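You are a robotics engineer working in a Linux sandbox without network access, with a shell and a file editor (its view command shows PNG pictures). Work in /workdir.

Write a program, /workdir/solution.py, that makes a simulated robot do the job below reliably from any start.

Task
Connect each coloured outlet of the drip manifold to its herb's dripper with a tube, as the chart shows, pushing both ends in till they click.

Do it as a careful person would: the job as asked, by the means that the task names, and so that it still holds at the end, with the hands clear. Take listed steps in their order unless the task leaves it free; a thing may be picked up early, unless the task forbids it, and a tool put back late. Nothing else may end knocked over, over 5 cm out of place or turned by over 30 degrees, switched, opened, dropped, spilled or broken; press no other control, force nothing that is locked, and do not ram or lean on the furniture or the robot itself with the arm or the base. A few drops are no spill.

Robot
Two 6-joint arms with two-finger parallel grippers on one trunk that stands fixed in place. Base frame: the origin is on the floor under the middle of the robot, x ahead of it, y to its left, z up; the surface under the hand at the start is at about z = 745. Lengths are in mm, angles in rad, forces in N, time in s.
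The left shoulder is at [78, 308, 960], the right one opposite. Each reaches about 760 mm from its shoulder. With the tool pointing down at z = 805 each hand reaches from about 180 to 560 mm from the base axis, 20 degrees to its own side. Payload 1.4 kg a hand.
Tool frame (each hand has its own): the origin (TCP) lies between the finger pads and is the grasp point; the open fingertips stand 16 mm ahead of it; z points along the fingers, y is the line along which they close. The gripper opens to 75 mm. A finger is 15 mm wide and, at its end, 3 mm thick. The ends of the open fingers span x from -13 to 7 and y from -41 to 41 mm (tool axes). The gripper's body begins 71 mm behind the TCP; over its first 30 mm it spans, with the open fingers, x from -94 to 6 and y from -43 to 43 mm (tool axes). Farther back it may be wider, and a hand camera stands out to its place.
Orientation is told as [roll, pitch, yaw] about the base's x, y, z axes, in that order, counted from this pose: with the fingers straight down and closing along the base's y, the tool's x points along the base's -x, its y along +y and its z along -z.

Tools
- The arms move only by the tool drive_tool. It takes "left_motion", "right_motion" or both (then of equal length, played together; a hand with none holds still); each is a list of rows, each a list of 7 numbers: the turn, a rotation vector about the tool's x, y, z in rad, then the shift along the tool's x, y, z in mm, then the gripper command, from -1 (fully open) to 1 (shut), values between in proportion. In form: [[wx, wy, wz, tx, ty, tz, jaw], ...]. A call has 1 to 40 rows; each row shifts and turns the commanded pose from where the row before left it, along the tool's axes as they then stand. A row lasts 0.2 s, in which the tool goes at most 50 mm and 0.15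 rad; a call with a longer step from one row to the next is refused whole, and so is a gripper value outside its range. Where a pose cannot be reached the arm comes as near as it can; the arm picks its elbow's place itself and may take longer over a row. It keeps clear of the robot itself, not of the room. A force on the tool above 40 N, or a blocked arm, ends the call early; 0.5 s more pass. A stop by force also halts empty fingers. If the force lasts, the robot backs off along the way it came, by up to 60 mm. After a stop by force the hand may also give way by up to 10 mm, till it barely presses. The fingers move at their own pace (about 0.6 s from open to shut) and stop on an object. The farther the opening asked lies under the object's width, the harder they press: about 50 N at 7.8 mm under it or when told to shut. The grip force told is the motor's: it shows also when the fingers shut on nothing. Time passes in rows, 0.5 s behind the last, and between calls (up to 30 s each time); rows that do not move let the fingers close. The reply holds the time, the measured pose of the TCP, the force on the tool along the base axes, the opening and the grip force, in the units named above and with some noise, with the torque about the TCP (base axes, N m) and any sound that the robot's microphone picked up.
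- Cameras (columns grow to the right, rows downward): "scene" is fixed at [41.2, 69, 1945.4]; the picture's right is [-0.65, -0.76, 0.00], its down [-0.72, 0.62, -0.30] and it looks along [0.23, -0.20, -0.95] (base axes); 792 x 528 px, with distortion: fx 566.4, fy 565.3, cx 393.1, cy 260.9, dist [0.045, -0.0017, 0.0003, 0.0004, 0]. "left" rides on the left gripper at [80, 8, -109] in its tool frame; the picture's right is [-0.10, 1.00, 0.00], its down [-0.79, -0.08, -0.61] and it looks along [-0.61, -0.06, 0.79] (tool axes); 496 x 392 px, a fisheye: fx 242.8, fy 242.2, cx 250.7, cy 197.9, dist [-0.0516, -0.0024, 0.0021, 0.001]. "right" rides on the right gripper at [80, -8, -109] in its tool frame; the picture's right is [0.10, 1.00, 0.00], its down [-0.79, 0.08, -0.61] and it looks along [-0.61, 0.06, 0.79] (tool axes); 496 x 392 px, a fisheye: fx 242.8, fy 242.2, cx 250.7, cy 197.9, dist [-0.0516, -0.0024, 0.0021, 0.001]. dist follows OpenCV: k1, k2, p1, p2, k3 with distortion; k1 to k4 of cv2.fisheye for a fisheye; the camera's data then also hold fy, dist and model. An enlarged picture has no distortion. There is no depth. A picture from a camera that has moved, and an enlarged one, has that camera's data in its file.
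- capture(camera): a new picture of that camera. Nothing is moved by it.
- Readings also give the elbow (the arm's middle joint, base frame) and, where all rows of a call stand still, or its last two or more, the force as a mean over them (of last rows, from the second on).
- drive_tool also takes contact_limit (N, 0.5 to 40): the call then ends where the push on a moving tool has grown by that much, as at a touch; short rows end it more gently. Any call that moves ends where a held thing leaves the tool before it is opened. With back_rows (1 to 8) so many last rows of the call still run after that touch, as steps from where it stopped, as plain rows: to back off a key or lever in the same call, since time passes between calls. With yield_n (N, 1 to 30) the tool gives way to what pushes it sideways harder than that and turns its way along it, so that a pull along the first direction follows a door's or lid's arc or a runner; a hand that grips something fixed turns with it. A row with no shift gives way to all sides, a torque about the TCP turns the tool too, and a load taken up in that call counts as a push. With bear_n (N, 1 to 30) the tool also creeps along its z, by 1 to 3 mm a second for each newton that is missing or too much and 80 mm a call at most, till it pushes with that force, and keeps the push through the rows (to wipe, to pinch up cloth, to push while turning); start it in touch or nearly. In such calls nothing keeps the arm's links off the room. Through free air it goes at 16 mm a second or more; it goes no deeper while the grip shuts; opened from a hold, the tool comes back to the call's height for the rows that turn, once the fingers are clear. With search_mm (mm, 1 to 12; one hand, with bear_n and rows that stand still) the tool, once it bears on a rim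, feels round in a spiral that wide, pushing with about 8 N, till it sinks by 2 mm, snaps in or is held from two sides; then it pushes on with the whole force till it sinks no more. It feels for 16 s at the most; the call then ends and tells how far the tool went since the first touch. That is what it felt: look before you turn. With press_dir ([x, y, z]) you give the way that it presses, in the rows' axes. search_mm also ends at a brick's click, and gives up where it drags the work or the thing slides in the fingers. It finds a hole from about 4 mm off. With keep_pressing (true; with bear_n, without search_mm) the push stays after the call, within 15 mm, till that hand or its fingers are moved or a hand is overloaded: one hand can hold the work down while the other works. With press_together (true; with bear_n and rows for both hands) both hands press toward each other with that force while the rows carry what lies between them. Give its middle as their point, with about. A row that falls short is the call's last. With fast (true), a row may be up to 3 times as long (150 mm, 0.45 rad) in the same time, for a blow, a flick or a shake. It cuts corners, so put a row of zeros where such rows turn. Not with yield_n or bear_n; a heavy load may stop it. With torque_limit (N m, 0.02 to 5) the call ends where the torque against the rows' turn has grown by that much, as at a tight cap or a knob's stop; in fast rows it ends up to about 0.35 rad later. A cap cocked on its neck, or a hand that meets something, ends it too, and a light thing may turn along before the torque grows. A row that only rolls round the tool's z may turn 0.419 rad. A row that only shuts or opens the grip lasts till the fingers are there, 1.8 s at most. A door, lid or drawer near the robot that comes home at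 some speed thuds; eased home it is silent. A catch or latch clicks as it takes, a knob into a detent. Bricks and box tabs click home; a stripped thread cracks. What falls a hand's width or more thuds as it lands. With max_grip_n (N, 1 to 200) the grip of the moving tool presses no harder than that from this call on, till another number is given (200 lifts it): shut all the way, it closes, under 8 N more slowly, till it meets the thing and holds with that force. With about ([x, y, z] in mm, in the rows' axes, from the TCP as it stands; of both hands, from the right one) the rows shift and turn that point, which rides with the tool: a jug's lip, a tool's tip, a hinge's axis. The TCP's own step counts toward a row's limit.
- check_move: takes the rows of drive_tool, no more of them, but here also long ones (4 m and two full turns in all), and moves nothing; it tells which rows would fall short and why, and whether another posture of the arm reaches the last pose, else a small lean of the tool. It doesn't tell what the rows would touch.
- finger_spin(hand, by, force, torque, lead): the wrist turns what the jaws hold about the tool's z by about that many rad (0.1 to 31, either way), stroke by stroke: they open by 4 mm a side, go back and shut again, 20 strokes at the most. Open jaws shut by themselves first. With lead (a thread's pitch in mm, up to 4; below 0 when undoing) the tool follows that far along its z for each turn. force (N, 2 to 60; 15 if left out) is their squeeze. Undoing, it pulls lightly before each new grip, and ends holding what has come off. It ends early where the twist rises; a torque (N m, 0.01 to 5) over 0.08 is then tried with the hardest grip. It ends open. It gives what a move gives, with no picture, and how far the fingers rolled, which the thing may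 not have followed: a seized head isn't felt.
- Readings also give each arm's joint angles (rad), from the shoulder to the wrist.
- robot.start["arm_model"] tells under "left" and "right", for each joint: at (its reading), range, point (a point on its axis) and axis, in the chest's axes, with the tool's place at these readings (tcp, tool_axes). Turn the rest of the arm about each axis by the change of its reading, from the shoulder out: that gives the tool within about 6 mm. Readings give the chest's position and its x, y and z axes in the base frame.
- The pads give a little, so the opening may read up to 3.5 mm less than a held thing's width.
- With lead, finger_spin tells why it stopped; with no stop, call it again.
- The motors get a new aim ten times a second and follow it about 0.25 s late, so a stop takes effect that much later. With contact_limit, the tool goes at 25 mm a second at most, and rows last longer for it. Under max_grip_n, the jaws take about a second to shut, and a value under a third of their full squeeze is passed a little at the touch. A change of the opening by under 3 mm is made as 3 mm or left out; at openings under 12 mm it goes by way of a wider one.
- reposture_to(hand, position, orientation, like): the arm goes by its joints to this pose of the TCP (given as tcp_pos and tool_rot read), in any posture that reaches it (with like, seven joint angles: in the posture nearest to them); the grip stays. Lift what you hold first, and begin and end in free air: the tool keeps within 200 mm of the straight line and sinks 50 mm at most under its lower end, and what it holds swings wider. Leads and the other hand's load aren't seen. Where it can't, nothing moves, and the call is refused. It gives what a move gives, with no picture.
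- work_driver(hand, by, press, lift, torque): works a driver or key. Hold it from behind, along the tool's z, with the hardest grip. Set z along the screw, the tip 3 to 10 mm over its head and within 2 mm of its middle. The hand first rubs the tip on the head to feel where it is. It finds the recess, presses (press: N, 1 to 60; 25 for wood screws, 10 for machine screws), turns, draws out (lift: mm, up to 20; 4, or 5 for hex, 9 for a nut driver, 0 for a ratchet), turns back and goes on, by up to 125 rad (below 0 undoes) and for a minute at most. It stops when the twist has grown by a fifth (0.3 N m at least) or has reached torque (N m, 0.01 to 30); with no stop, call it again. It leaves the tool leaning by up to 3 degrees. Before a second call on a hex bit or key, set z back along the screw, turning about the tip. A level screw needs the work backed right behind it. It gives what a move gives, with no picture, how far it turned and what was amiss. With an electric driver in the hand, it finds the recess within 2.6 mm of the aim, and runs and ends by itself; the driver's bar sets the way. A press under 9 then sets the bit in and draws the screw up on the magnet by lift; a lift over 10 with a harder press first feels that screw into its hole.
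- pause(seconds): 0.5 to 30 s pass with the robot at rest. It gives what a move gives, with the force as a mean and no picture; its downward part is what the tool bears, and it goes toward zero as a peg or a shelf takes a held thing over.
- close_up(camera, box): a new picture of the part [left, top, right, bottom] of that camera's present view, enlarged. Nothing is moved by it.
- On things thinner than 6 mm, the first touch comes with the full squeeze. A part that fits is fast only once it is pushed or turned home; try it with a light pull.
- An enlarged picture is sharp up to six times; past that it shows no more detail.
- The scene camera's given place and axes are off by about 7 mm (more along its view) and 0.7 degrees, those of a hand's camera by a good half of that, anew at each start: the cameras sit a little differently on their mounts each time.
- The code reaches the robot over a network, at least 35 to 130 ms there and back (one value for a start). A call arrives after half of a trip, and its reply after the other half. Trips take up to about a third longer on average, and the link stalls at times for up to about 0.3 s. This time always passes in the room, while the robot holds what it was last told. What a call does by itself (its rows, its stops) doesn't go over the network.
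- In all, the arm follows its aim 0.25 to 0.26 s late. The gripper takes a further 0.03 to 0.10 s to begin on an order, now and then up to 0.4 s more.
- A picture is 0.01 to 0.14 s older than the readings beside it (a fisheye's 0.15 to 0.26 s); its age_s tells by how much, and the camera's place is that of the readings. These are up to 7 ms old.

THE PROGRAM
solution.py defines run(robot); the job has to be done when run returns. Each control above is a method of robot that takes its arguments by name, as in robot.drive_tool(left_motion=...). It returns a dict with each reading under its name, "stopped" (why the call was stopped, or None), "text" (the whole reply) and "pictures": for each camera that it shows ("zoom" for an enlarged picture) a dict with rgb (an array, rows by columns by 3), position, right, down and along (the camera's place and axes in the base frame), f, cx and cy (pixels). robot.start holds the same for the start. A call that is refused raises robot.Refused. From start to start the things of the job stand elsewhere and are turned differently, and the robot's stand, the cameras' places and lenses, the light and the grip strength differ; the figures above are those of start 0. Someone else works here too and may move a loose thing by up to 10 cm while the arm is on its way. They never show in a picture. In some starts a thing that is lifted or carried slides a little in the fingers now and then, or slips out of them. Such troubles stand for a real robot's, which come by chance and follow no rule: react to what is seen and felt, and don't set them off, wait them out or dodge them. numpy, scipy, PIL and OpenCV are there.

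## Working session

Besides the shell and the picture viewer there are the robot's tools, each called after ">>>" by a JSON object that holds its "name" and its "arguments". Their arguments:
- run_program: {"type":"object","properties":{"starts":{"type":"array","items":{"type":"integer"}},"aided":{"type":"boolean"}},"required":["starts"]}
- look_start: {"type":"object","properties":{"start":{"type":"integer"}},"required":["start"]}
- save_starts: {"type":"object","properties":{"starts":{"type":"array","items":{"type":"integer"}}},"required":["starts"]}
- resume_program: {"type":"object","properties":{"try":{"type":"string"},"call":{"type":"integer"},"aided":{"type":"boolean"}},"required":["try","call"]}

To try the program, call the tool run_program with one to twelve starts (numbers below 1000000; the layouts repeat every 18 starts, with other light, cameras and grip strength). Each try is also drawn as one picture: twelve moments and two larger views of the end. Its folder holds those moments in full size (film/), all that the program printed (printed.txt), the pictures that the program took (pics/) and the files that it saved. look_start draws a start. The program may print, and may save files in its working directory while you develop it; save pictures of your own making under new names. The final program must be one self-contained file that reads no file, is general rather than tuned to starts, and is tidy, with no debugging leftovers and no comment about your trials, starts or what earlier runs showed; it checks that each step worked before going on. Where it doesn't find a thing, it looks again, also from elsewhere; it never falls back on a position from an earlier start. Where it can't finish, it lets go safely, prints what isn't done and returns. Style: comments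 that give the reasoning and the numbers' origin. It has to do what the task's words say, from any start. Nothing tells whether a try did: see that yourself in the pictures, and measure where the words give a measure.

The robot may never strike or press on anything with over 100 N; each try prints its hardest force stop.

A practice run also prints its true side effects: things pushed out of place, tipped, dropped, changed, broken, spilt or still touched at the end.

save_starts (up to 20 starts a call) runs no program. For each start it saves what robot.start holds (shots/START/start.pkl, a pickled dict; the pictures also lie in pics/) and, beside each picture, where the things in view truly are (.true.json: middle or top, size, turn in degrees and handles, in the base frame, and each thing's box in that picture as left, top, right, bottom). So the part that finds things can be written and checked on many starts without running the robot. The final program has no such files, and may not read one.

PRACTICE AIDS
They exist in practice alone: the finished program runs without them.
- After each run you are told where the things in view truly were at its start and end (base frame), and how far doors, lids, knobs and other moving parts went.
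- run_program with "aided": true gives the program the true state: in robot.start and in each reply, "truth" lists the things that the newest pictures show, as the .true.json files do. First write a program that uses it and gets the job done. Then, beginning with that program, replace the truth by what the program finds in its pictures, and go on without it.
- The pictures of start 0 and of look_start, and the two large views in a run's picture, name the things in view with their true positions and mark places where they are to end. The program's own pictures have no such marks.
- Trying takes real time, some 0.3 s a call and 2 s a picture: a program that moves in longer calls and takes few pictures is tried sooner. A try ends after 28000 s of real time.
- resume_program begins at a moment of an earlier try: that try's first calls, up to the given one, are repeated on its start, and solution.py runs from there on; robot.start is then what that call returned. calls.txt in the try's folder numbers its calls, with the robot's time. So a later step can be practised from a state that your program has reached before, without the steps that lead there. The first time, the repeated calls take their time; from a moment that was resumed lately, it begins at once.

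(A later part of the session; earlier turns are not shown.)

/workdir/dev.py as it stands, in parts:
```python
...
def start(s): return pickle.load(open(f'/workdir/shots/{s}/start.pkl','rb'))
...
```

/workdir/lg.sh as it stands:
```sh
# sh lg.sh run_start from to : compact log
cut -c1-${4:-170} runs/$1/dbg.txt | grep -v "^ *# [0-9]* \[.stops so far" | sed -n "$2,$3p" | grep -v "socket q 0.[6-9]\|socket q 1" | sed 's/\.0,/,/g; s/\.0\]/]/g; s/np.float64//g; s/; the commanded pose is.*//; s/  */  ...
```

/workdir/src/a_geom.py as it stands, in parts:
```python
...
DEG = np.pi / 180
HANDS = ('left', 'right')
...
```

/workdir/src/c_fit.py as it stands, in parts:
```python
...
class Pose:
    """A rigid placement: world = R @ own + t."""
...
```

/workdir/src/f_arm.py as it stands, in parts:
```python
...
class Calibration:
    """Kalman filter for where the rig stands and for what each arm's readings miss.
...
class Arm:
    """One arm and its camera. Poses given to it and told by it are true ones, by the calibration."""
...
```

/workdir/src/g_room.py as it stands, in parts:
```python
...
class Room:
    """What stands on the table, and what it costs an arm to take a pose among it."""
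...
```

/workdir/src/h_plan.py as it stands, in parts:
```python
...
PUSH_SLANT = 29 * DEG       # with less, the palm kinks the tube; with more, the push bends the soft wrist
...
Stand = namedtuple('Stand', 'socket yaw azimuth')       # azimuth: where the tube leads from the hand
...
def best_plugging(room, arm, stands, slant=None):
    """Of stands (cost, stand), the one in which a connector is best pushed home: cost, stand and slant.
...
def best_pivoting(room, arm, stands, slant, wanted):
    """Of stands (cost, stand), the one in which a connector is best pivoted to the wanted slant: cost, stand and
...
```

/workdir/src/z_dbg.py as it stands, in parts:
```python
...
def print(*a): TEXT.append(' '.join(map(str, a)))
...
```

```bash
cd /workdir; for r in 041_start29; do echo == $r; grep -n "TUBE\|E2\|plugged\|AGAIN\|TROUBLE\|MOVE\|RELAY\|REGRASP\|put down\|recover\|carry" runs/$r/dbg.txt | cut -c1-110 | head -100; done
```

```text
== 041_start29
5:TUBE (3, 9) left [7.8 7.4] [-13.7 500.6   6. ] 49 87.2
13:  REGRASP 12.7 60
18:  REGRASP 12.7 68
23:  REGRASP 12.5 77
25:TROUBLE the fingers get no good hold 79
27:TUBE (3, 9) left [7.8 7.4] [-10.8 510.3   6. ] 95 145.4
35:  carry 9 yaw -90 az -100 lean 37 n=106 
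46:  carry 9 yaw -90 az -100 lean 32 n=125 
61:  plugged 9 n=141 t=214.4
63: E2 left 147 landed 222 err -6 tilt 37 askew 11 cost inf
64:RELAY left 8.61615430897871 147
68:  carry 9 yaw -130 az -130 lean 27 n=158 
84:  plugged 9 n=181 t=287.9
86: E2 left 187 landed 234 err 0 tilt 50 askew 12 cost inf
87:RELAY left 9.564405491209602 187
91:  carry 9 yaw 50 az 65 lean 21 n=200 
111:  plugged 9 n=224 t=368.3
113: E2 left 236 landed 245 err 4 tilt 16 askew 20 cost 6.1
121:  carry 7 yaw -90 az -90 lean 24 n=246 need 110
143:  carry 3 yaw -75 az 35 lean 12 n=278 need 234
165:  plugged 3 n=299 t=464.2
166:TUBE (4, 10) left [10.   9.9] [-62.  284.2   5.8] 301 467.2
167:MOVE left 301
174:  put down at [ 50.  370.    5.8] 0 310
177:TUBE (4, 10) left [10.   9.9] [ 53.1 378.8   5.8] 327 510.7
187:  carry 7 yaw 60 az 65 lean 39 n=341 
210:  AGAIN the connector does not turn in the fingers 384
212:  carry 7 yaw -120 az -135 lean 45 n=388 
240:  AGAIN the connector does not turn in the fingers 431
242:  carry 8 yaw 40 az 65 lean 51 n=435 
268:  AGAIN the connector does not turn in the fingers 480
270:  carry 7 yaw -100 az -135 lean 45 n=484 
296:  AGAIN the connector does not turn in the fingers 525
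297:TROUBLE the connector does not turn in the fingers 526
298:  put down at [ 50.  370.    5.9] 20 529
302:TUBE (4, 10) left [10.5  9.9] [ 61.2 368.8   5. ] 582 880.5
309:  REGRASP 0.0 593
313:  REGRASP 0.0 599
320:  REGRASP 12.5 610
322:TROUBLE the fingers get no good hold 612
324:TUBE (4, 10) left [10.5  9.9] [ 15.1 313.9   5.6] 627 937.4
332:  REGRASP 12.3 637
339:  REGRASP 12.3 649
346:  REGRASP 12.3 659
348:TROUBLE the fingers get no good hold 661
350:TUBE (4, 10) left [10.5  9.9] [ 15.  314.9   5.6] 676 988.6
358:  carry 7 yaw 40 az 65 lean 51 n=688 
370:  carry 10 yaw -100 az -100 lean 42 n=707 
390:  plugged 10 n=731 t=1078.9
392: E2 left 739 landed 264 err 24 tilt 76 askew 18 cost inf
393:RELAY left 11.646600896447378 739
397:  carry 10 yaw -90 az -105 lean 29 n=750 
400:  AGAIN stopped in row 10 (left hand): the force on the tool passed its limit at 46 N (the readings are fr
402:TROUBLE the connector has slid in the fingers 755
403:  put down at [  0.  320.    5.5] 20 758
406:  recover: stopped in row 7 (left hand): the force on the tool passed its limit at 40 N (the readings are 
407:  put down at [ 50.  420.    5.5] 0 762
410:  recover: stopped in row 9 (left hand): the force on the tool passed its limit at 43 N (the readings are 
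411:  put down at [-50.  420.    5.5] -20 766
422:TUBE (3, 9) left [9.4 8.1] [ -0.6 430.9   4.7] 829 1266.6
432:  carry 7 yaw -120 az -120 lean 29 n=845 
450:  carry 9 yaw 40 az 65 lean 39 n=876 
466:  plugged 9 n=897 t=1365.8
468: E2 left 910 landed 255 err 59 tilt 89 askew -2 cost 7.3
475:  REGRASP 31.7 918
479:  REGRASP 32.5 924
483:  REGRASP 32.7 931
485:TROUBLE the fingers get no good hold 933
487:  recover: stopped in row 5 (left hand): the force on the tool passed its limit at 47 N (the readings are 
489:  recover: stopped in row 5 (left hand): the force on the tool passed its limit at 52 N (the readings are 
491:  recover: stopped in row 5 (left hand): the held thing left the tool; the commanded pose is now the measu
493: E2 left 949 landed 255 err 0 tilt 91 askew -4 cost inf
494:MOVE left 949
501:  put down at [ 46.6 294.4   6.4] -75 959
503:TROUBLE stopped in row 28 (left hand): the force on the tool passed its limit at 68 N (the readings are fr
504:  put down at [ 46.6 294.4   6.4] -75 963
506:  recover: stopped in row 24 (left hand): the force on the tool passed its limit at 47 N (the readings are
507:  put down at [ 46.6 294.4   6.4] -75 967
509:  recover: stopped in row 24 (left hand): the force on the tool passed its limit at 47 N (the readings are
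510:  put down at [  9.2 280.9   6.4] -65 971
513: E2 left 988 landed 257 err -6 tilt 63 askew -52 cost 5.2
521:  carry 7 yaw -90 az -90 lean 45 n=999 need 110
540:  carry 3 yaw -65 az 35 lean 8 n=1030 need 221
555:  plugged 3 n=1050 t=1572.7
558:TUBE (4, 10) right [10.7  9.9] [ -28.2 -381.7    4.9] 1099 1658.0
566:  REGRASP 12.5 1109
571:  REGRASP 13.1 1118
576:  carry 13 yaw -80 az -80 lean 36 n=1126 
587:  carry 4 yaw -10 az -35 lean 17 n=1144 
607:  plugged 4 n=1168 t=1746.2
609: E2 left 1175 landed 267 err 12 tilt 49 askew 0 cost inf
610:RELAY right 12.019752665847005 1175
614:  carry 4 yaw -20 az -50 lean 13 n=1186 
630:  plugged 4 n=1206 t=1803.5
633: E2 left 1218 landed 276 err -20 tilt 86 askew -13 cost inf
634:MOVE right 1218
641:  put down at [  20.9 -305.1    4.7] 95 1229
645: E2 right 1249 landed 248 err -2 tilt 92 askew 2 cost 6.1
648:TROUBLE this connector belongs to another tube 1251
652: E2 left 1272 landed 249 err 0 tilt 90 askew -8 cost inf
```

```bash
cd /workdir; cat sn2.py; python sn2.py 3 520 041:32/355-378,scene; python -c "
from PIL import Image; print(Image.open('/workdir/v/a.png').size)"
```

```text
# python sn2.py COLS WIDTH run:start/sel,sel ...
exec(open('/workdir/dev.py').read())
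ims=[]
for a in sys.argv[3:]:
    r,_,sel=a.partition('/'); sel=[s for s in sel.split(',') if s]
    def want(nt):
        for s in sel:
            if s.isdigit():
                if nt[1]==int(s): return True
            elif s[0].isdigit() and '-' in s:
                a,b=map(int,s.split('-'))
                if a<=nt[1]<=b: return True
            elif s==nt[0]: return True
        return not sel
    ims+=[show_note(n) for n in notes(r,want)]
mont(ims,'/workdir/v/a.png',int(sys.argv[1]),int(sys.argv[2]))
(1560, 8320)
```

```bash
cd /workdir; python sn2.py 3 520 041:32/356,361,363,368,369,377
```

```text
(no output)
```

View /workdir/v/a.png

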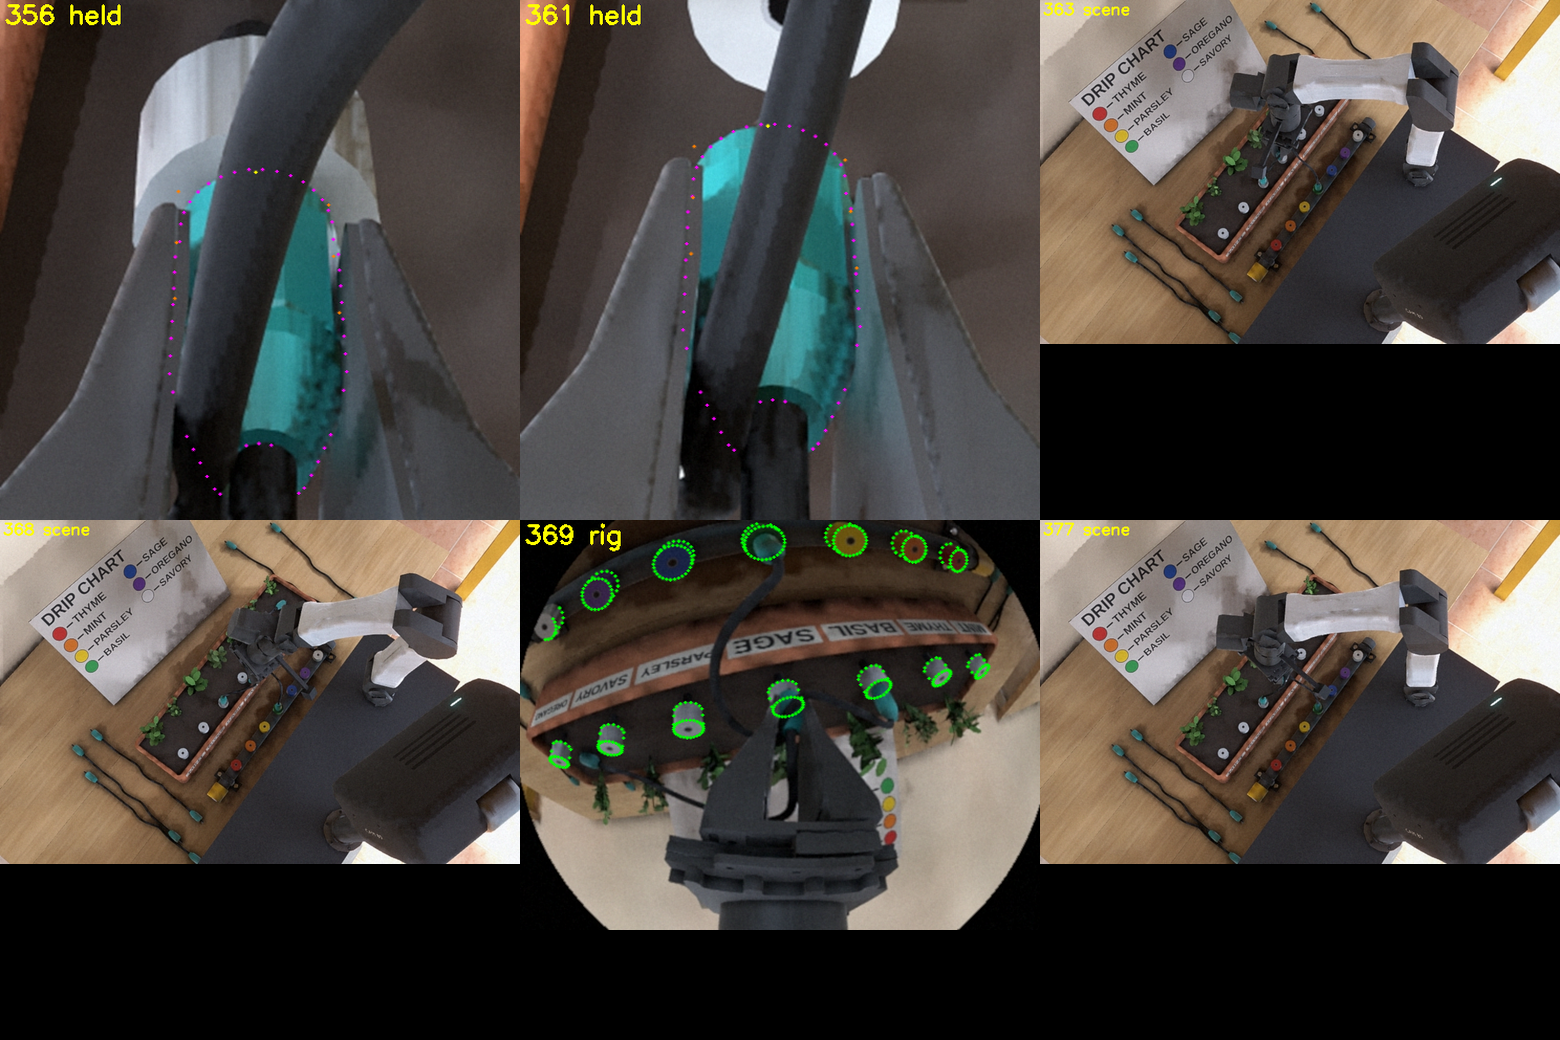

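```bash
cd /workdir; cat dev.py | head -60; cat > t70.py <<'E'
exec(open('/workdir/dev.py').read())
class R: pass
RIG=[(284,-194),(284,-154),(338,-2),(328,-200),(328,-196),(268,-190),(379,48),(280,-248),(328,2),(282,-128),(326,0),(230,-104),(330,4),(329,98),(230,-172),(334,-10),(282,-142),(274,-154)]
M=[1,0,4,2,3,6,5]
for s in map(int,sys.argv[1:]):
    r=R(); r.start=start(s); arms=[Arm(r,h) for h in HANDS]; cal=Calibration(Pose([*RIG[s],745])); room=Room(cal,None,[(o,7+d) for o,d in enumerate(M)])
    for a in arms: a.calibration=cal
    Y=np.arange(-170,171,10)
    f=lambda c:'.' if c>=9.5 else str(int(round(c)))
    print('layout',s,'yaw -170..170; plug L | plug R | pivot L | pivot R')
    for k in range(14):
        print(f'{k:2d}',' | '.join([''.join(f(best_plugging(room,a,[(0,Stand(k,y*DEG,0))])[0]) for y in Y) for a in arms]+[''.join(f(best_pivoting(room,a,[(0,Stand(k,y*DEG,0))],72*DEG,PUSH_SLANT)[0]) for y in Y) for a in arms]))
E
OMP_NUM_THREADS=1 python t70.py 14 11 5
```

```text
import sys,glob,json,pickle,time,os
for _f in sorted(glob.glob('/workdir/src/[a-y]_*.py')): exec(compile(open(_f).read(),_f,'exec'))
np.set_printoptions(precision=2, suppress=True, linewidth=170)
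from mont import mont
def start(s): return pickle.load(open(f'/workdir/shots/{s}/start.pkl','rb'))
def rundir(r):
    if r=='last': return sorted(glob.glob('/workdir/runs/*'))[-1]
    r=str(r); a,_,b=r.partition(':'); return sorted(glob.glob(f'/workdir/runs/{int(a):03d}_start{b or chr(42)}'))[0]
def loadpic(f):
    c=json.load(open(f[:-4]+'.json'))
    for k in ('position','right','down','along','dist'):
        if k in c: c[k]=np.array(c[k],float)
    c['rgb']=np.array(Image.open(f).convert('RGB')); return c
def pic(r,n,cam=''): return loadpic(glob.glob(f'{rundir(r)}/pics/{n:03d}_{cam}*.png')[0])
def truth(s):
    C={}
    for f in glob.glob(f'/workdir/shots/{s}/pics/*.true.json'):
        for t in json.load(open(f))['things']:
            if t['name']=='tube connector': C[tuple(t['centre'])]=t['yaw']
    return C
def log(r): return pickle.load(open(rundir(r)+'/log.pkl','rb'))
def rpy2R(r): return Rotation.from_euler('xyz', r).as_matrix() @ np.diag([-1.,1,-1])
def draw(v, things, s=2):
    im = cv2.resize(v.rgb, None, fx=s, fy=s, interpolation=cv2.INTER_CUBIC)
    for X, col in things:
        for u in v.project(X).reshape(-1,2):
            if np.all(np.abs(u)<3000): cv2.circle(im, (int(round((u[0] + .5) * s * 4 - 2)), int(round((u[1] + .5) * s * 4 - 2))), 4, col, -1, cv2.LINE_AA, 2)
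    return im
def mkview(d):
    v=View.__new__(View); v.__dict__=dict(d); v.rgb=cv2.imdecode(d['rgb'],1); v.soft=cv2.GaussianBlur(v.rgb.astype(np.float32),(0,0),0.7); return v
def notes(r,want=None,raw=False):
    out=[]
    for tag,n,d,k in pickle.load(open(rundir(r)+'/notes.pkl','rb')):
        if want and not want((tag,n)): continue
        v=d if raw else mkview(d)
        out.append((tag,n,v,{a:(Pose(*b) if isinstance(b,tuple) and len(b)==2 and np.shape(b[1])==(3,3) else b) for a,b in k.items()}))
    return out
def show_note(nt,s=1):
    tag,n,v,k=nt; th=[]
    if k.get('conn') is not None: th+=[(g[0][g[2]>0],(255,0,255)) for g in connector_outline()(v,k['conn'])]+[(k['conn']([[0,0,10]]),(255,255,0))]
    for c in k.get('conns',[]): th+=[(g[0][g[2]>0],(255,0,255)) for g in connector_outline()(v,Pose(*c))]
    if k.get('rig') is not None: X=rig_outline(range(14))(v,k['rig'])[0][0]; th.append((X[v.shows(X)],(0,255,0)))
    if k.get('tool') is not None: th.append((k['tool']([[5,sg*k.get('w',13)/2,z] for sg in(-1,1) for z in(16,8,0)]),(255,128,0)))
    im=draw(v,th,s); cv2.putText(im,f'{n} {tag}',(4,22),0,0.8,(255,255,0),2); return im
layout 14 yaw -170..170; plug L | plug R | pivot L | pivot R
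 0 .4........44322222344.............. | ..............53221222344........4. | ......2.........2001223............ | ............2221002.........2......
 1 43.......44433..................... | ............4422111222344.......24. | ......22........20022.............. | ............2221002.........2......
 2 33......223.5...................... | ............4322111223344.......... | ......21........2112............... | ...........22.21002.........2......
 3 .3......23......................... | ............4322212223344.......... | ......213........112............... | ..........22...1112........22......
 4 ....333234......................... | ............444222443344........... | ......444.......................... | .........23................1.......
 5 .......56.......................... | ............442344443344........... | ................................... | ...................................
 6 ................................... | ...........443444432444............ | ................................... | ...................................
 7 .3100000000000000000000024......... | ...........200011000000000000000013 | ..10000000001122212221113.......... | ...........3.122212221100000000002.
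 8 4100000000000000000000014.......... | ..........200000000000000000000002. | .20000000000112221222112........... | ...........1112221222110000000001..
 9 321000000000000011110224........... | .........2100000000000000000000025. | ..2000000000122221222.............. | ..........10112221222110000000013..
10 .....421111112..................... | .......52100000000000000000000125.. | ......522222334433................. | .........1001122212221100000001....
11 ..........55....................... | ......3100000000001100000000013.... | .........88888..................... | .......20000112221222110000002.....
12 ................................... | ....52100000000011000000000124..... | ................................... | ......1000001122212221100001.......
13 ................................... | ...3100000000000000000000013....... | ................................... | ....20000000112221222110002........
layout 11 yaw -170..170; plug L | plug R | pivot L | pivot R
 0 ..3.......4432221112234............ | .....................333445......34 | ......2.........2001222............ | ..............22002........22......
 1 .4........443222122345............. | ...............4322222344........4. | ......2.........2001222............ | ............3221002.........2......
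 2 43........443233................... | ............4322111222344.......2.. | ......2.........20012.............. | ............2221002.........2......
 3 33......23345...................... | ............4322111223344.......... | ......21........1012............... | ...........22221002.........2......
 4 .3......12......................... | ............4422212223344.......... | ......213.......2112............... | ..........322..1112........22......
 5 ...432233.......................... | ............443222233344........... | ......333.......................... | .........22................13......
 6 ......555.......................... | ............443244444444........... | ................................... | ...................................
 7 ..2100000000000000000000025........ | ...........45..11111000000000001.33 | ...10000000011222122211013......... | ...............22123321100000000...
 8 .3100000000000000000000025......... | ...........100011000000000000000014 | ..10000000001122212221113.......... | ...........31122212221100000000001.
 9 4100000000000000000000014.......... | .........6200000000000000000000012. | .20000000000112221222112........... | ...........1112221222110000000001..
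10 322000000000000111110254........... | ........52100000000000000000000025. | ...000000000122221223.............. | ..........1011222122211000000001...
11 .....422221112..................... | .......42000000000000000000000125.. | ......522222344433................. | .........1001122212221100000001....
12 ................................... | ......3100000000011100000000013.... | .........8888...................... | .......20000112221222110000002.....
13 ................................... | ....42100000000011000000000125..... | ................................... | ......1000001122212221100001.......
layout 5 yaw -170..170; plug L | plug R | pivot L | pivot R
 0 .10001.11111112234444323........... | ..........522343221111111112.11102. | 30000000000000000000001............ | ...........30000000000000000000001.
 1 210121110011224444444424........... | .........621222111111111111211101.. | 10000000000000000000002............ | ...........10000000000000000000013.
 2 11011110000133...544443............ | .........31111111011111221110101... | 1000000000000000000001............. | ..........20000000000000000000002..
 3 ...21111111..........55............ | ........31011111111111222210001.... | ...11111111122221.................. | .........20000000012.21000000013...
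 4 ......33333........................ | ........1012221112222122221012..... | ......44444........................ | ........100000001....100000001.....
 5 ................................... | ......3101222112222211222101....... | ................................... | ......200000001.....100000012......
 6 ................................... | .....2001222212222111222101........ | ................................... | .....100000001....100000001........
 7 .4100000000000000000000014......... | ..........3100000000000000000000126 | ..20000000001122212221102.......... | ...........3112221222110000000001..
 8 5210000000000000000000014.......... | .........4100000000000000000000014. | ..20000000001122212221.3........... | ..........20112221222110000000002..
 9 4....210000000001111............... | ........4100000000000000000000014.. | .....111111122332223............... | .........20011222122211000000002...
10 .......333333333................... | .......3100000000000000000000014... | .......5444455666.................. | ........20001122212221100000002....
11 ................................... | .....62100000000000000000000024.... | ................................... | .......10000112221222110000013.....
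12 ................................... | ....4200000000000000000000012...... | ................................... | .....30000001122212221100001.......
13 ................................... | ...4100000000000000000000013....... | ................................... | ....20000000112221222110002........
```

```bash
cd /workdir; sh lg.sh 041_start29 1 46 150; sh lg.sh 041_start29 177 240 150;  sh lg.sh 041_start29 302 348 150
```

```text
rig [228. -82. 745.]
READ [0 1 2 3 4 5 6] [1 0 4 2 3 6 5] [-0.21, 0.33, 0.59, 0.44]
READ [0 1 2 3 4 5 6] [1 0 4 2 3 6 5] [-0.19, 0.34, 0.69, 0.67]
loose [(-14, 501, 6, -7), (-62, 285, 6, 1), (15, 314, 6, 2), (-10, 393, 6, 1), (-21, -320, 6, 7), (-30, -382, 6, -9), (18, -277, 6, -29)]
TUBE (3, 9) left [7.8 7.4] [-13.7 500.6 6. ] 49 87.2
 grasp slant 76 twist 0 roll 0 lean -14 open 34 back 16
 rest q 1.08 tilt 91 az 173 [ -2.2 497.4 2.9] None
 grasp slant 84 twist 0 roll 0 lean -7 open 34 back 16
 rest q 1.11 tilt 92 az 173 [ -1.7 498.5 4. ] None
 rest q 1.06 tilt 92 az 173 [ -1.2 498.1 5.3] None
 miss 1.8 [ 1.8 -1.5 -0.2] [ 0.3 -0.2 4.2]
 held slant 85.0 lat 0.9 face [17.1 0.8 12.5] over 18.4 q 0.74 tilt 92.0 w 12.7 None
 REGRASP 12.7 60
 rest q 0.96 tilt 92 az 171 [ -0.4 502.9 5. ] None
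 rest q 1.07 tilt 92 az 171 [ -0.6 501.5 5. ] None
 miss 1.9 [ 2. -3.2 -0.1] [0.4 0.1 5.8]
 held slant 84.6 lat 0.6 face [17.3 0.6 12.9] over 18.7 q 0.71 tilt 91.4 w 12.7 None
 REGRASP 12.7 68
 rest q 1.04 tilt 92 az 172 [ 0.3 506. 5.1] None
 rest q 1.02 tilt 92 az 172 [ 0.7 506.6 5.4] None
 miss 2.0 [ 2. 0.7 -0. ] [-0.1 0.4 4. ]
 held slant 84.8 lat 1.2 face [17.6 0.9 12.4] over 18.9 q 0.68 tilt 91.7 w 12.5 None
 REGRASP 12.5 77
 rest q 0.97 tilt 92 az 171 [ 0.8 509. 5.6] None
TROUBLE the fingers get no good hold 79
loose [(16, 313, 6, 2), (-61, 284, 6, 1), (-11, 510, 6, -9), (-10, 393, 6, 2), (-29, -382, 6, -8), (-21, -319, 6, 7), (19, -276, 6, -29)]
TUBE (3, 9) left [7.8 7.4] [-10.8 510.3 6. ] 95 145.4
 grasp slant 68 twist 0 roll 0 lean -22 open 34 back 16
 rest q 1.02 tilt 92 az 171 [ -0.5 507.7 4.7] None
 grasp slant 76 twist 0 roll 0 lean -16 open 34 back 16
 rest q 1.04 tilt 92 az 172 [ -0.8 508. 5.4] None
 rest q 0.94 tilt 92 az 172 [ 0.5 507.5 4.9] None
 miss -0.2 [-0.2 -0.4 -0.1] [-2.3 0.1 6.5]
 held slant 76.6 lat 1.1 face [14.1 1.1 15.4] over 16.5 q 0.70 tilt 91.9 w 12.7 None
 carry 9 yaw -90 az -100 lean 37 n=106 
 lower out 300 height 340 far [ 73.9 -99.7 269.2] launch 0.64 -99
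 held slant 76.3 lat 1.0 face [13.2 -0.8 15.7] over 15.6 q 0.81 tilt 39.6 w 12.5 None
 pivot push 3.0 short 2.3 tilt 32/-12 off [-0. -1.6 -1.8] give 5.0 (13.4, 0.1)
 pivot push 3.4 short 3.6 tilt 26/-12 off [-0. -1.4 -1.5] give 5.0 (13.4, 0.0)
 pivot push 4.2 short 2.9 tilt 19/-12 off [-0. -1.2 -1.3] give 5.0 (13.8, 0.1)
 pivot push 4.7 short 0.9 tilt 7/-12 off [-0. -0.7 -1.3] give 5.0 (10.4, 0.0)
 pivot push 4.9 short -1.9 tilt -11/-12 off [-0. -0.4 -0.6] give 5.0 (11.8, 0.1)
 held slant 31.8 lat 0.6 face [ 4.6 -0.9 27.8] over 19.8 q 0.94 tilt 4.8 w 12.7 None
 carry 9 yaw -90 az -100 lean 32 n=125 
TUBE (4, 10) left [10. 9.9] [ 53.1 378.8 5.8] 327 510.7
 grasp slant 76 twist -0 roll 0 lean -13 open 34 back 16
 rest q 1.00 tilt 90 az -168 [ 63.3 380.6 3.1] None
 grasp slant 76 twist -0 roll 0 lean -14 open 34 back 16
 rest q 0.96 tilt 90 az -169 [ 63.4 380.2 3.6] None
 rest q 0.88 tilt 90 az -169 [ 63.8 380.5 4.6] None
 miss 3.3 [ 3.5 0.7 -0.4] [ 0.1 -0.5 4. ]
 rest q 0.84 tilt 90 az -168 [ 63.7 381.1 4.4] None
 miss 1.6 [ 1.7 0.6 -0.5] [-0.9 -0.5 4.8]
 held slant 90.8 lat 0.4 face [16.9 0.4 9.2] over 17.9 q 0.42 tilt 103.6 w 13.1 None
 carry 7 yaw 60 az 65 lean 39 n=341 
 lower out 300 height 340 far [174.3 392.2 268.9] launch 0.82 60
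 held slant 112.3 lat 0.8 face [15.4 0.7 1.8] over 17.6 q 0.82 tilt 71.6 w 13.1 None
 pivot push 3.0 short -9.3 tilt 31/-18 off [ -0. -2. -13.2] give 4.2 (11.3, 0.0)
 pivot push 0.8 short -6.2 tilt 4/-18 off [-0. 6.3 -4.1] give 4.1 (9.3, 0.0)
 pivot push 0.0 short -4.6 tilt -19/-18 off [-0. 3.4 0.9] give 4.2 (9.6, 0.2)
 held slant 125.2 lat 1.0 face [15.3 0.9 -6.3] over 21.6 q 0.83 tilt 87.6 w 12.7 None
 pivot push 3.0 short -4.8 tilt 53/-18 off [ -0. 1.1 -16.1] give 4.0 (11.6, 0.0)
 pivot push 1.8 short -4.9 tilt 28/-18 off [-0. -0.9 -5. ] give 4.0 (10.9, 0.1)
 pivot push 0.6 short -1.9 tilt 11/-18 off [0. 0.4 0.3] give 4.0 (11.1, 0.0)
 pivot push 0.1 short 0.6 tilt -2/-18 off [ 0. -0.3 3.1] give 4.0 (11, 0.0)
 pivot push 0.3 short 0.4 tilt -15/-18 off [-0. 0.4 1.5] give 4.0 (11.1, 0.0)
 held slant 125.1 lat 1.4 face [15.1 1. -5.3] over 20.8 q 0.82 tilt 86.4 w 12.7 None
 pivot push 3.0 short -5.9 tilt 49/-18 off [ 0. -1.9 -16.5] give 4.1 (14.5, 0.0)
 pivot push 1.6 short -4.3 tilt 26/-18 off [ 0. -1.6 -1.5] give 4.1 (14.3, 0.0)
 pivot push 0.5 short -1.2 tilt 10/-18 off [0. 0.3 4. ] give 4.0 (14.4, 0.0)
 pivot push 0.2 short 0.0 tilt -4/-18 off [-0. 0.7 2.3] give 4.0 (14.1, 0.0)
 pivot push 0.2 short -0.0 tilt -18/-18 off [-0. 0.5 1.7] give 4.1 (13.5, 0.0)
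 held slant 125.4 lat 1.1 face [14.6 0.8 -5.8] over 20.7 q 0.68 tilt 86.3 w 12.7 None
 AGAIN the connector does not turn in the fingers 384
 held slant 125.3 lat 0.9 face [15. 0.7 -5.6] over 20.9 q 0.88 tilt 86.2 w 12.7 None
 carry 7 yaw -120 az -135 lean 45 n=388 
 lower out 300 height 480 far [-17.4 72.3 268.9] launch 0.99 -120
 held slant 125.3 lat 1.0 face [15.4 -0.5 -5.6] over 21.3 q 0.64 tilt 81.1 w 12.7 None
 pivot push 3.0 short -3.0 tilt 55/-18 off [ 0. 0.5 -11.9] give 3.7 (14.1, 0.1)
 pivot push 2.2 short -3.8 tilt 32/-18 off [ 0. 1.1 -2.6] give 3.7 (13.6, 0.1)
 pivot push 1.1 short -2.6 tilt 13/-18 off [ 0. -0.4 -0.5] give 3.7 (14.1, 0.1)
 pivot push 0.4 short -0.8 tilt -2/-18 off [ 0. -1. 3.7] give 3.6 (14.3, 0.1)
 pivot push 0.2 short 0.5 tilt -15/-18 off [-0. -0.7 1.8] give 3.6 (13.9, 0.0)
 pivot push 0.4 short -0.1 tilt -18/-18 off [0. 0.5 1.2] give 3.7 (13.8, 0.0)
 held slant 125.2 lat 1.3 face [15.3 -0.7 -5.6] over 21.2 q 0.62 tilt 80.2 w 12.7 None
 pivot push 3.0 short -4.2 tilt 51/-18 off [ 0. 1.4 -13.1] give 3.7 (14.1, 0.1)
 pivot push 1.8 short -2.7 tilt 31/-18 off [ 0. 1.4 -0.5] give 3.6 (13.8, 0.1)
 pivot push 1.1 short -1.4 tilt 15/-18 off [ 0. -1.8 0.6] give 3.6 (13.8, 0.1)
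 pivot push 0.7 short -0.1 tilt 0/-18 off [-0. -0.9 2.9] give 3.6 (14.1, 0.0)
 pivot push 0.7 short -0.4 tilt -14/-18 off [-0. -0.2 2.4] give 3.6 (13.5, 0.1)
 pivot push 0.6 short -0.6 tilt -19/-18 off [0. 0.2 1.1] give 3.6 (14.2, 0.1)
 held slant 125.1 lat 1.1 face [15.6 -0.3 -5.5] over 21.4 q 0.63 tilt 80.2 w 12.7 None
 pivot push 3.0 short -4.5 tilt 50/-18 off [ -0. -0.1 -14.1] give 3.7 (14.1, 0.1)
 pivot push 1.8 short -2.7 tilt 30/-18 off [-0. 1.1 1.2] give 3.6 (14.2, 0.0)
 pivot push 1.0 short -1.7 tilt 13/-18 off [ 0. -1. 2.1] give 3.6 (13.8, 0.1)
 pivot push 0.6 short -0.7 tilt -2/-18 off [-0. -0.3 2.5] give 3.6 (14, 0.0)
 pivot push 0.4 short 0.5 tilt -15/-18 off [ 0. -1.1 1.7] give 3.6 (14.1, 0.0)
 pivot push 0.5 short -0.2 tilt -18/-18 off [0. 2.1 1.3] give 3.7 (14.1, 0.1)
 held slant 125.0 lat 1.2 face [15.5 -0.7 -5.5] over 21.2 q 0.70 tilt 79.8 w 12.7 None
 AGAIN the connector does not turn in the fingers 431
TUBE (4, 10) left [10.5 9.9] [ 61.2 368.8 5. ] 582 880.5
 grasp slant 68 twist 0 roll 0 lean 8 open 34 back 16
 rest q 0.48 tilt 22 az -4 [ 61.7 372.8 17.1] None
 grasp slant 19 twist 19 roll 0 lean 8 open 34 back 16
 rest q 0.43 tilt 22 az -17 [ 61.1 374.3 16.6] None
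 rest q 0.39 tilt 23 az -33 [ 61.5 373.6 15.8] None
 miss 0.5 [0.9 0. 0.5] [0. 1.3 1.2]
 REGRASP 0.0 593
 rest q 0.42 tilt 26 az -35 [ 61.1 373.9 15.1] None
 rest q 0.51 tilt 23 az -30 [ 60.6 372.2 13.3] None
 miss 1.8 [-0.2 0.3 1.9] [-0.5 -0.1 0.2]
 REGRASP 0.0 599
 rest q 0.43 tilt 25 az -24 [ 58.8 369.3 9.5] None
 rest q 0.38 tilt 27 az -20 [ 56.6 366.7 4.9] None
 miss 2.8 [-2.3 -1.3 4.5] [ 1.2 0.4 -0.3]
 rest q 0.33 tilt 27 az -19 [ 57.1 366.5 4.5] None
 miss 0.6 [ 0. -0.4 0.9] [0. 0.6 1. ]
 held slant 65.5 lat -0.8 face [-1.1 -1.2 40. ] over 13.2 q 0.42 tilt 57.5 w 12.5 None
 REGRASP 12.5 610
 rest q 1.02 tilt 88 az -126 [ 50.3 366.9 8.8] None
TROUBLE the fingers get no good hold 612
loose [(0, 427, 5, -26), (15, 314, 6, -3), (43, 358, 6, 53), (-20, -319, 6, 7), (-28, -382, 6, -8), (19, -276, 6, -29)]
TUBE (4, 10) left [10.5 9.9] [ 15.1 313.9 5.6] 627 937.4
 grasp slant 84 twist 0 roll -15 lean -7 open 23 back 16
 rest q 1.11 tilt 91 az 177 [ 26.9 311.5 2.7] None
 grasp slant 84 twist 0 roll -15 lean -7 open 23 back 16
 rest q 1.09 tilt 91 az 177 [ 26.8 311.6 4. ] None
 rest q 0.90 tilt 91 az 177 [ 27.7 312. 4.4] None
 miss 1.4 [ 1.4 -0.6 0. ] [1.2 0.2 5.3]
 held slant 85.3 lat 0.2 face [16. 0.1 15. ] over 17.5 q 0.76 tilt 91.6 w 12.3 None
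 REGRASP 12.3 637
 rest q 0.89 tilt 91 az 177 [ 27.5 312. 4.7] None
 rest q 0.93 tilt 91 az 177 [ 27.3 312.2 4.6] None
 miss 2.4 [ 2.4 -1.4 0.3] [ 0.3 -0.5 4.8]
 rest q 0.91 tilt 91 az 177 [ 27.2 311.3 4.6] None
 miss 1.7 [ 1.7 -0.8 0. ] [-0.1 0. 4.6]
 held slant 85.4 lat 0.3 face [16.7 0.2 15. ] over 18.2 q 0.77 tilt 91.3 w 12.3 None
 REGRASP 12.3 649
 rest q 0.90 tilt 91 az 176 [ 27. 311.5 4.5] None
 rest q 0.95 tilt 91 az 177 [ 27.3 311.9 4.8] None
 miss 2.4 [ 2.5 -0.4 0. ] [-0.1 0.5 3.2]
 rest q 0.91 tilt 91 az 176 [ 27.1 311.1 4.4] None
 miss 1.6 [ 1.6 -1.6 0.1] [-0.6 0.6 4.4]
 held slant 85.8 lat 0.6 face [16.8 0.4 15.1] over 18.3 q 0.79 tilt 91.8 w 12.3 None
 REGRASP 12.3 659
 rest q 0.89 tilt 91 az 175 [ 26.6 312.2 4.8] None
TROUBLE the fingers get no good hold 661
```

```bash
cd /workdir; python sn2.py 5 312 041:29/329-347,575-592
```

```text
(no output)
```

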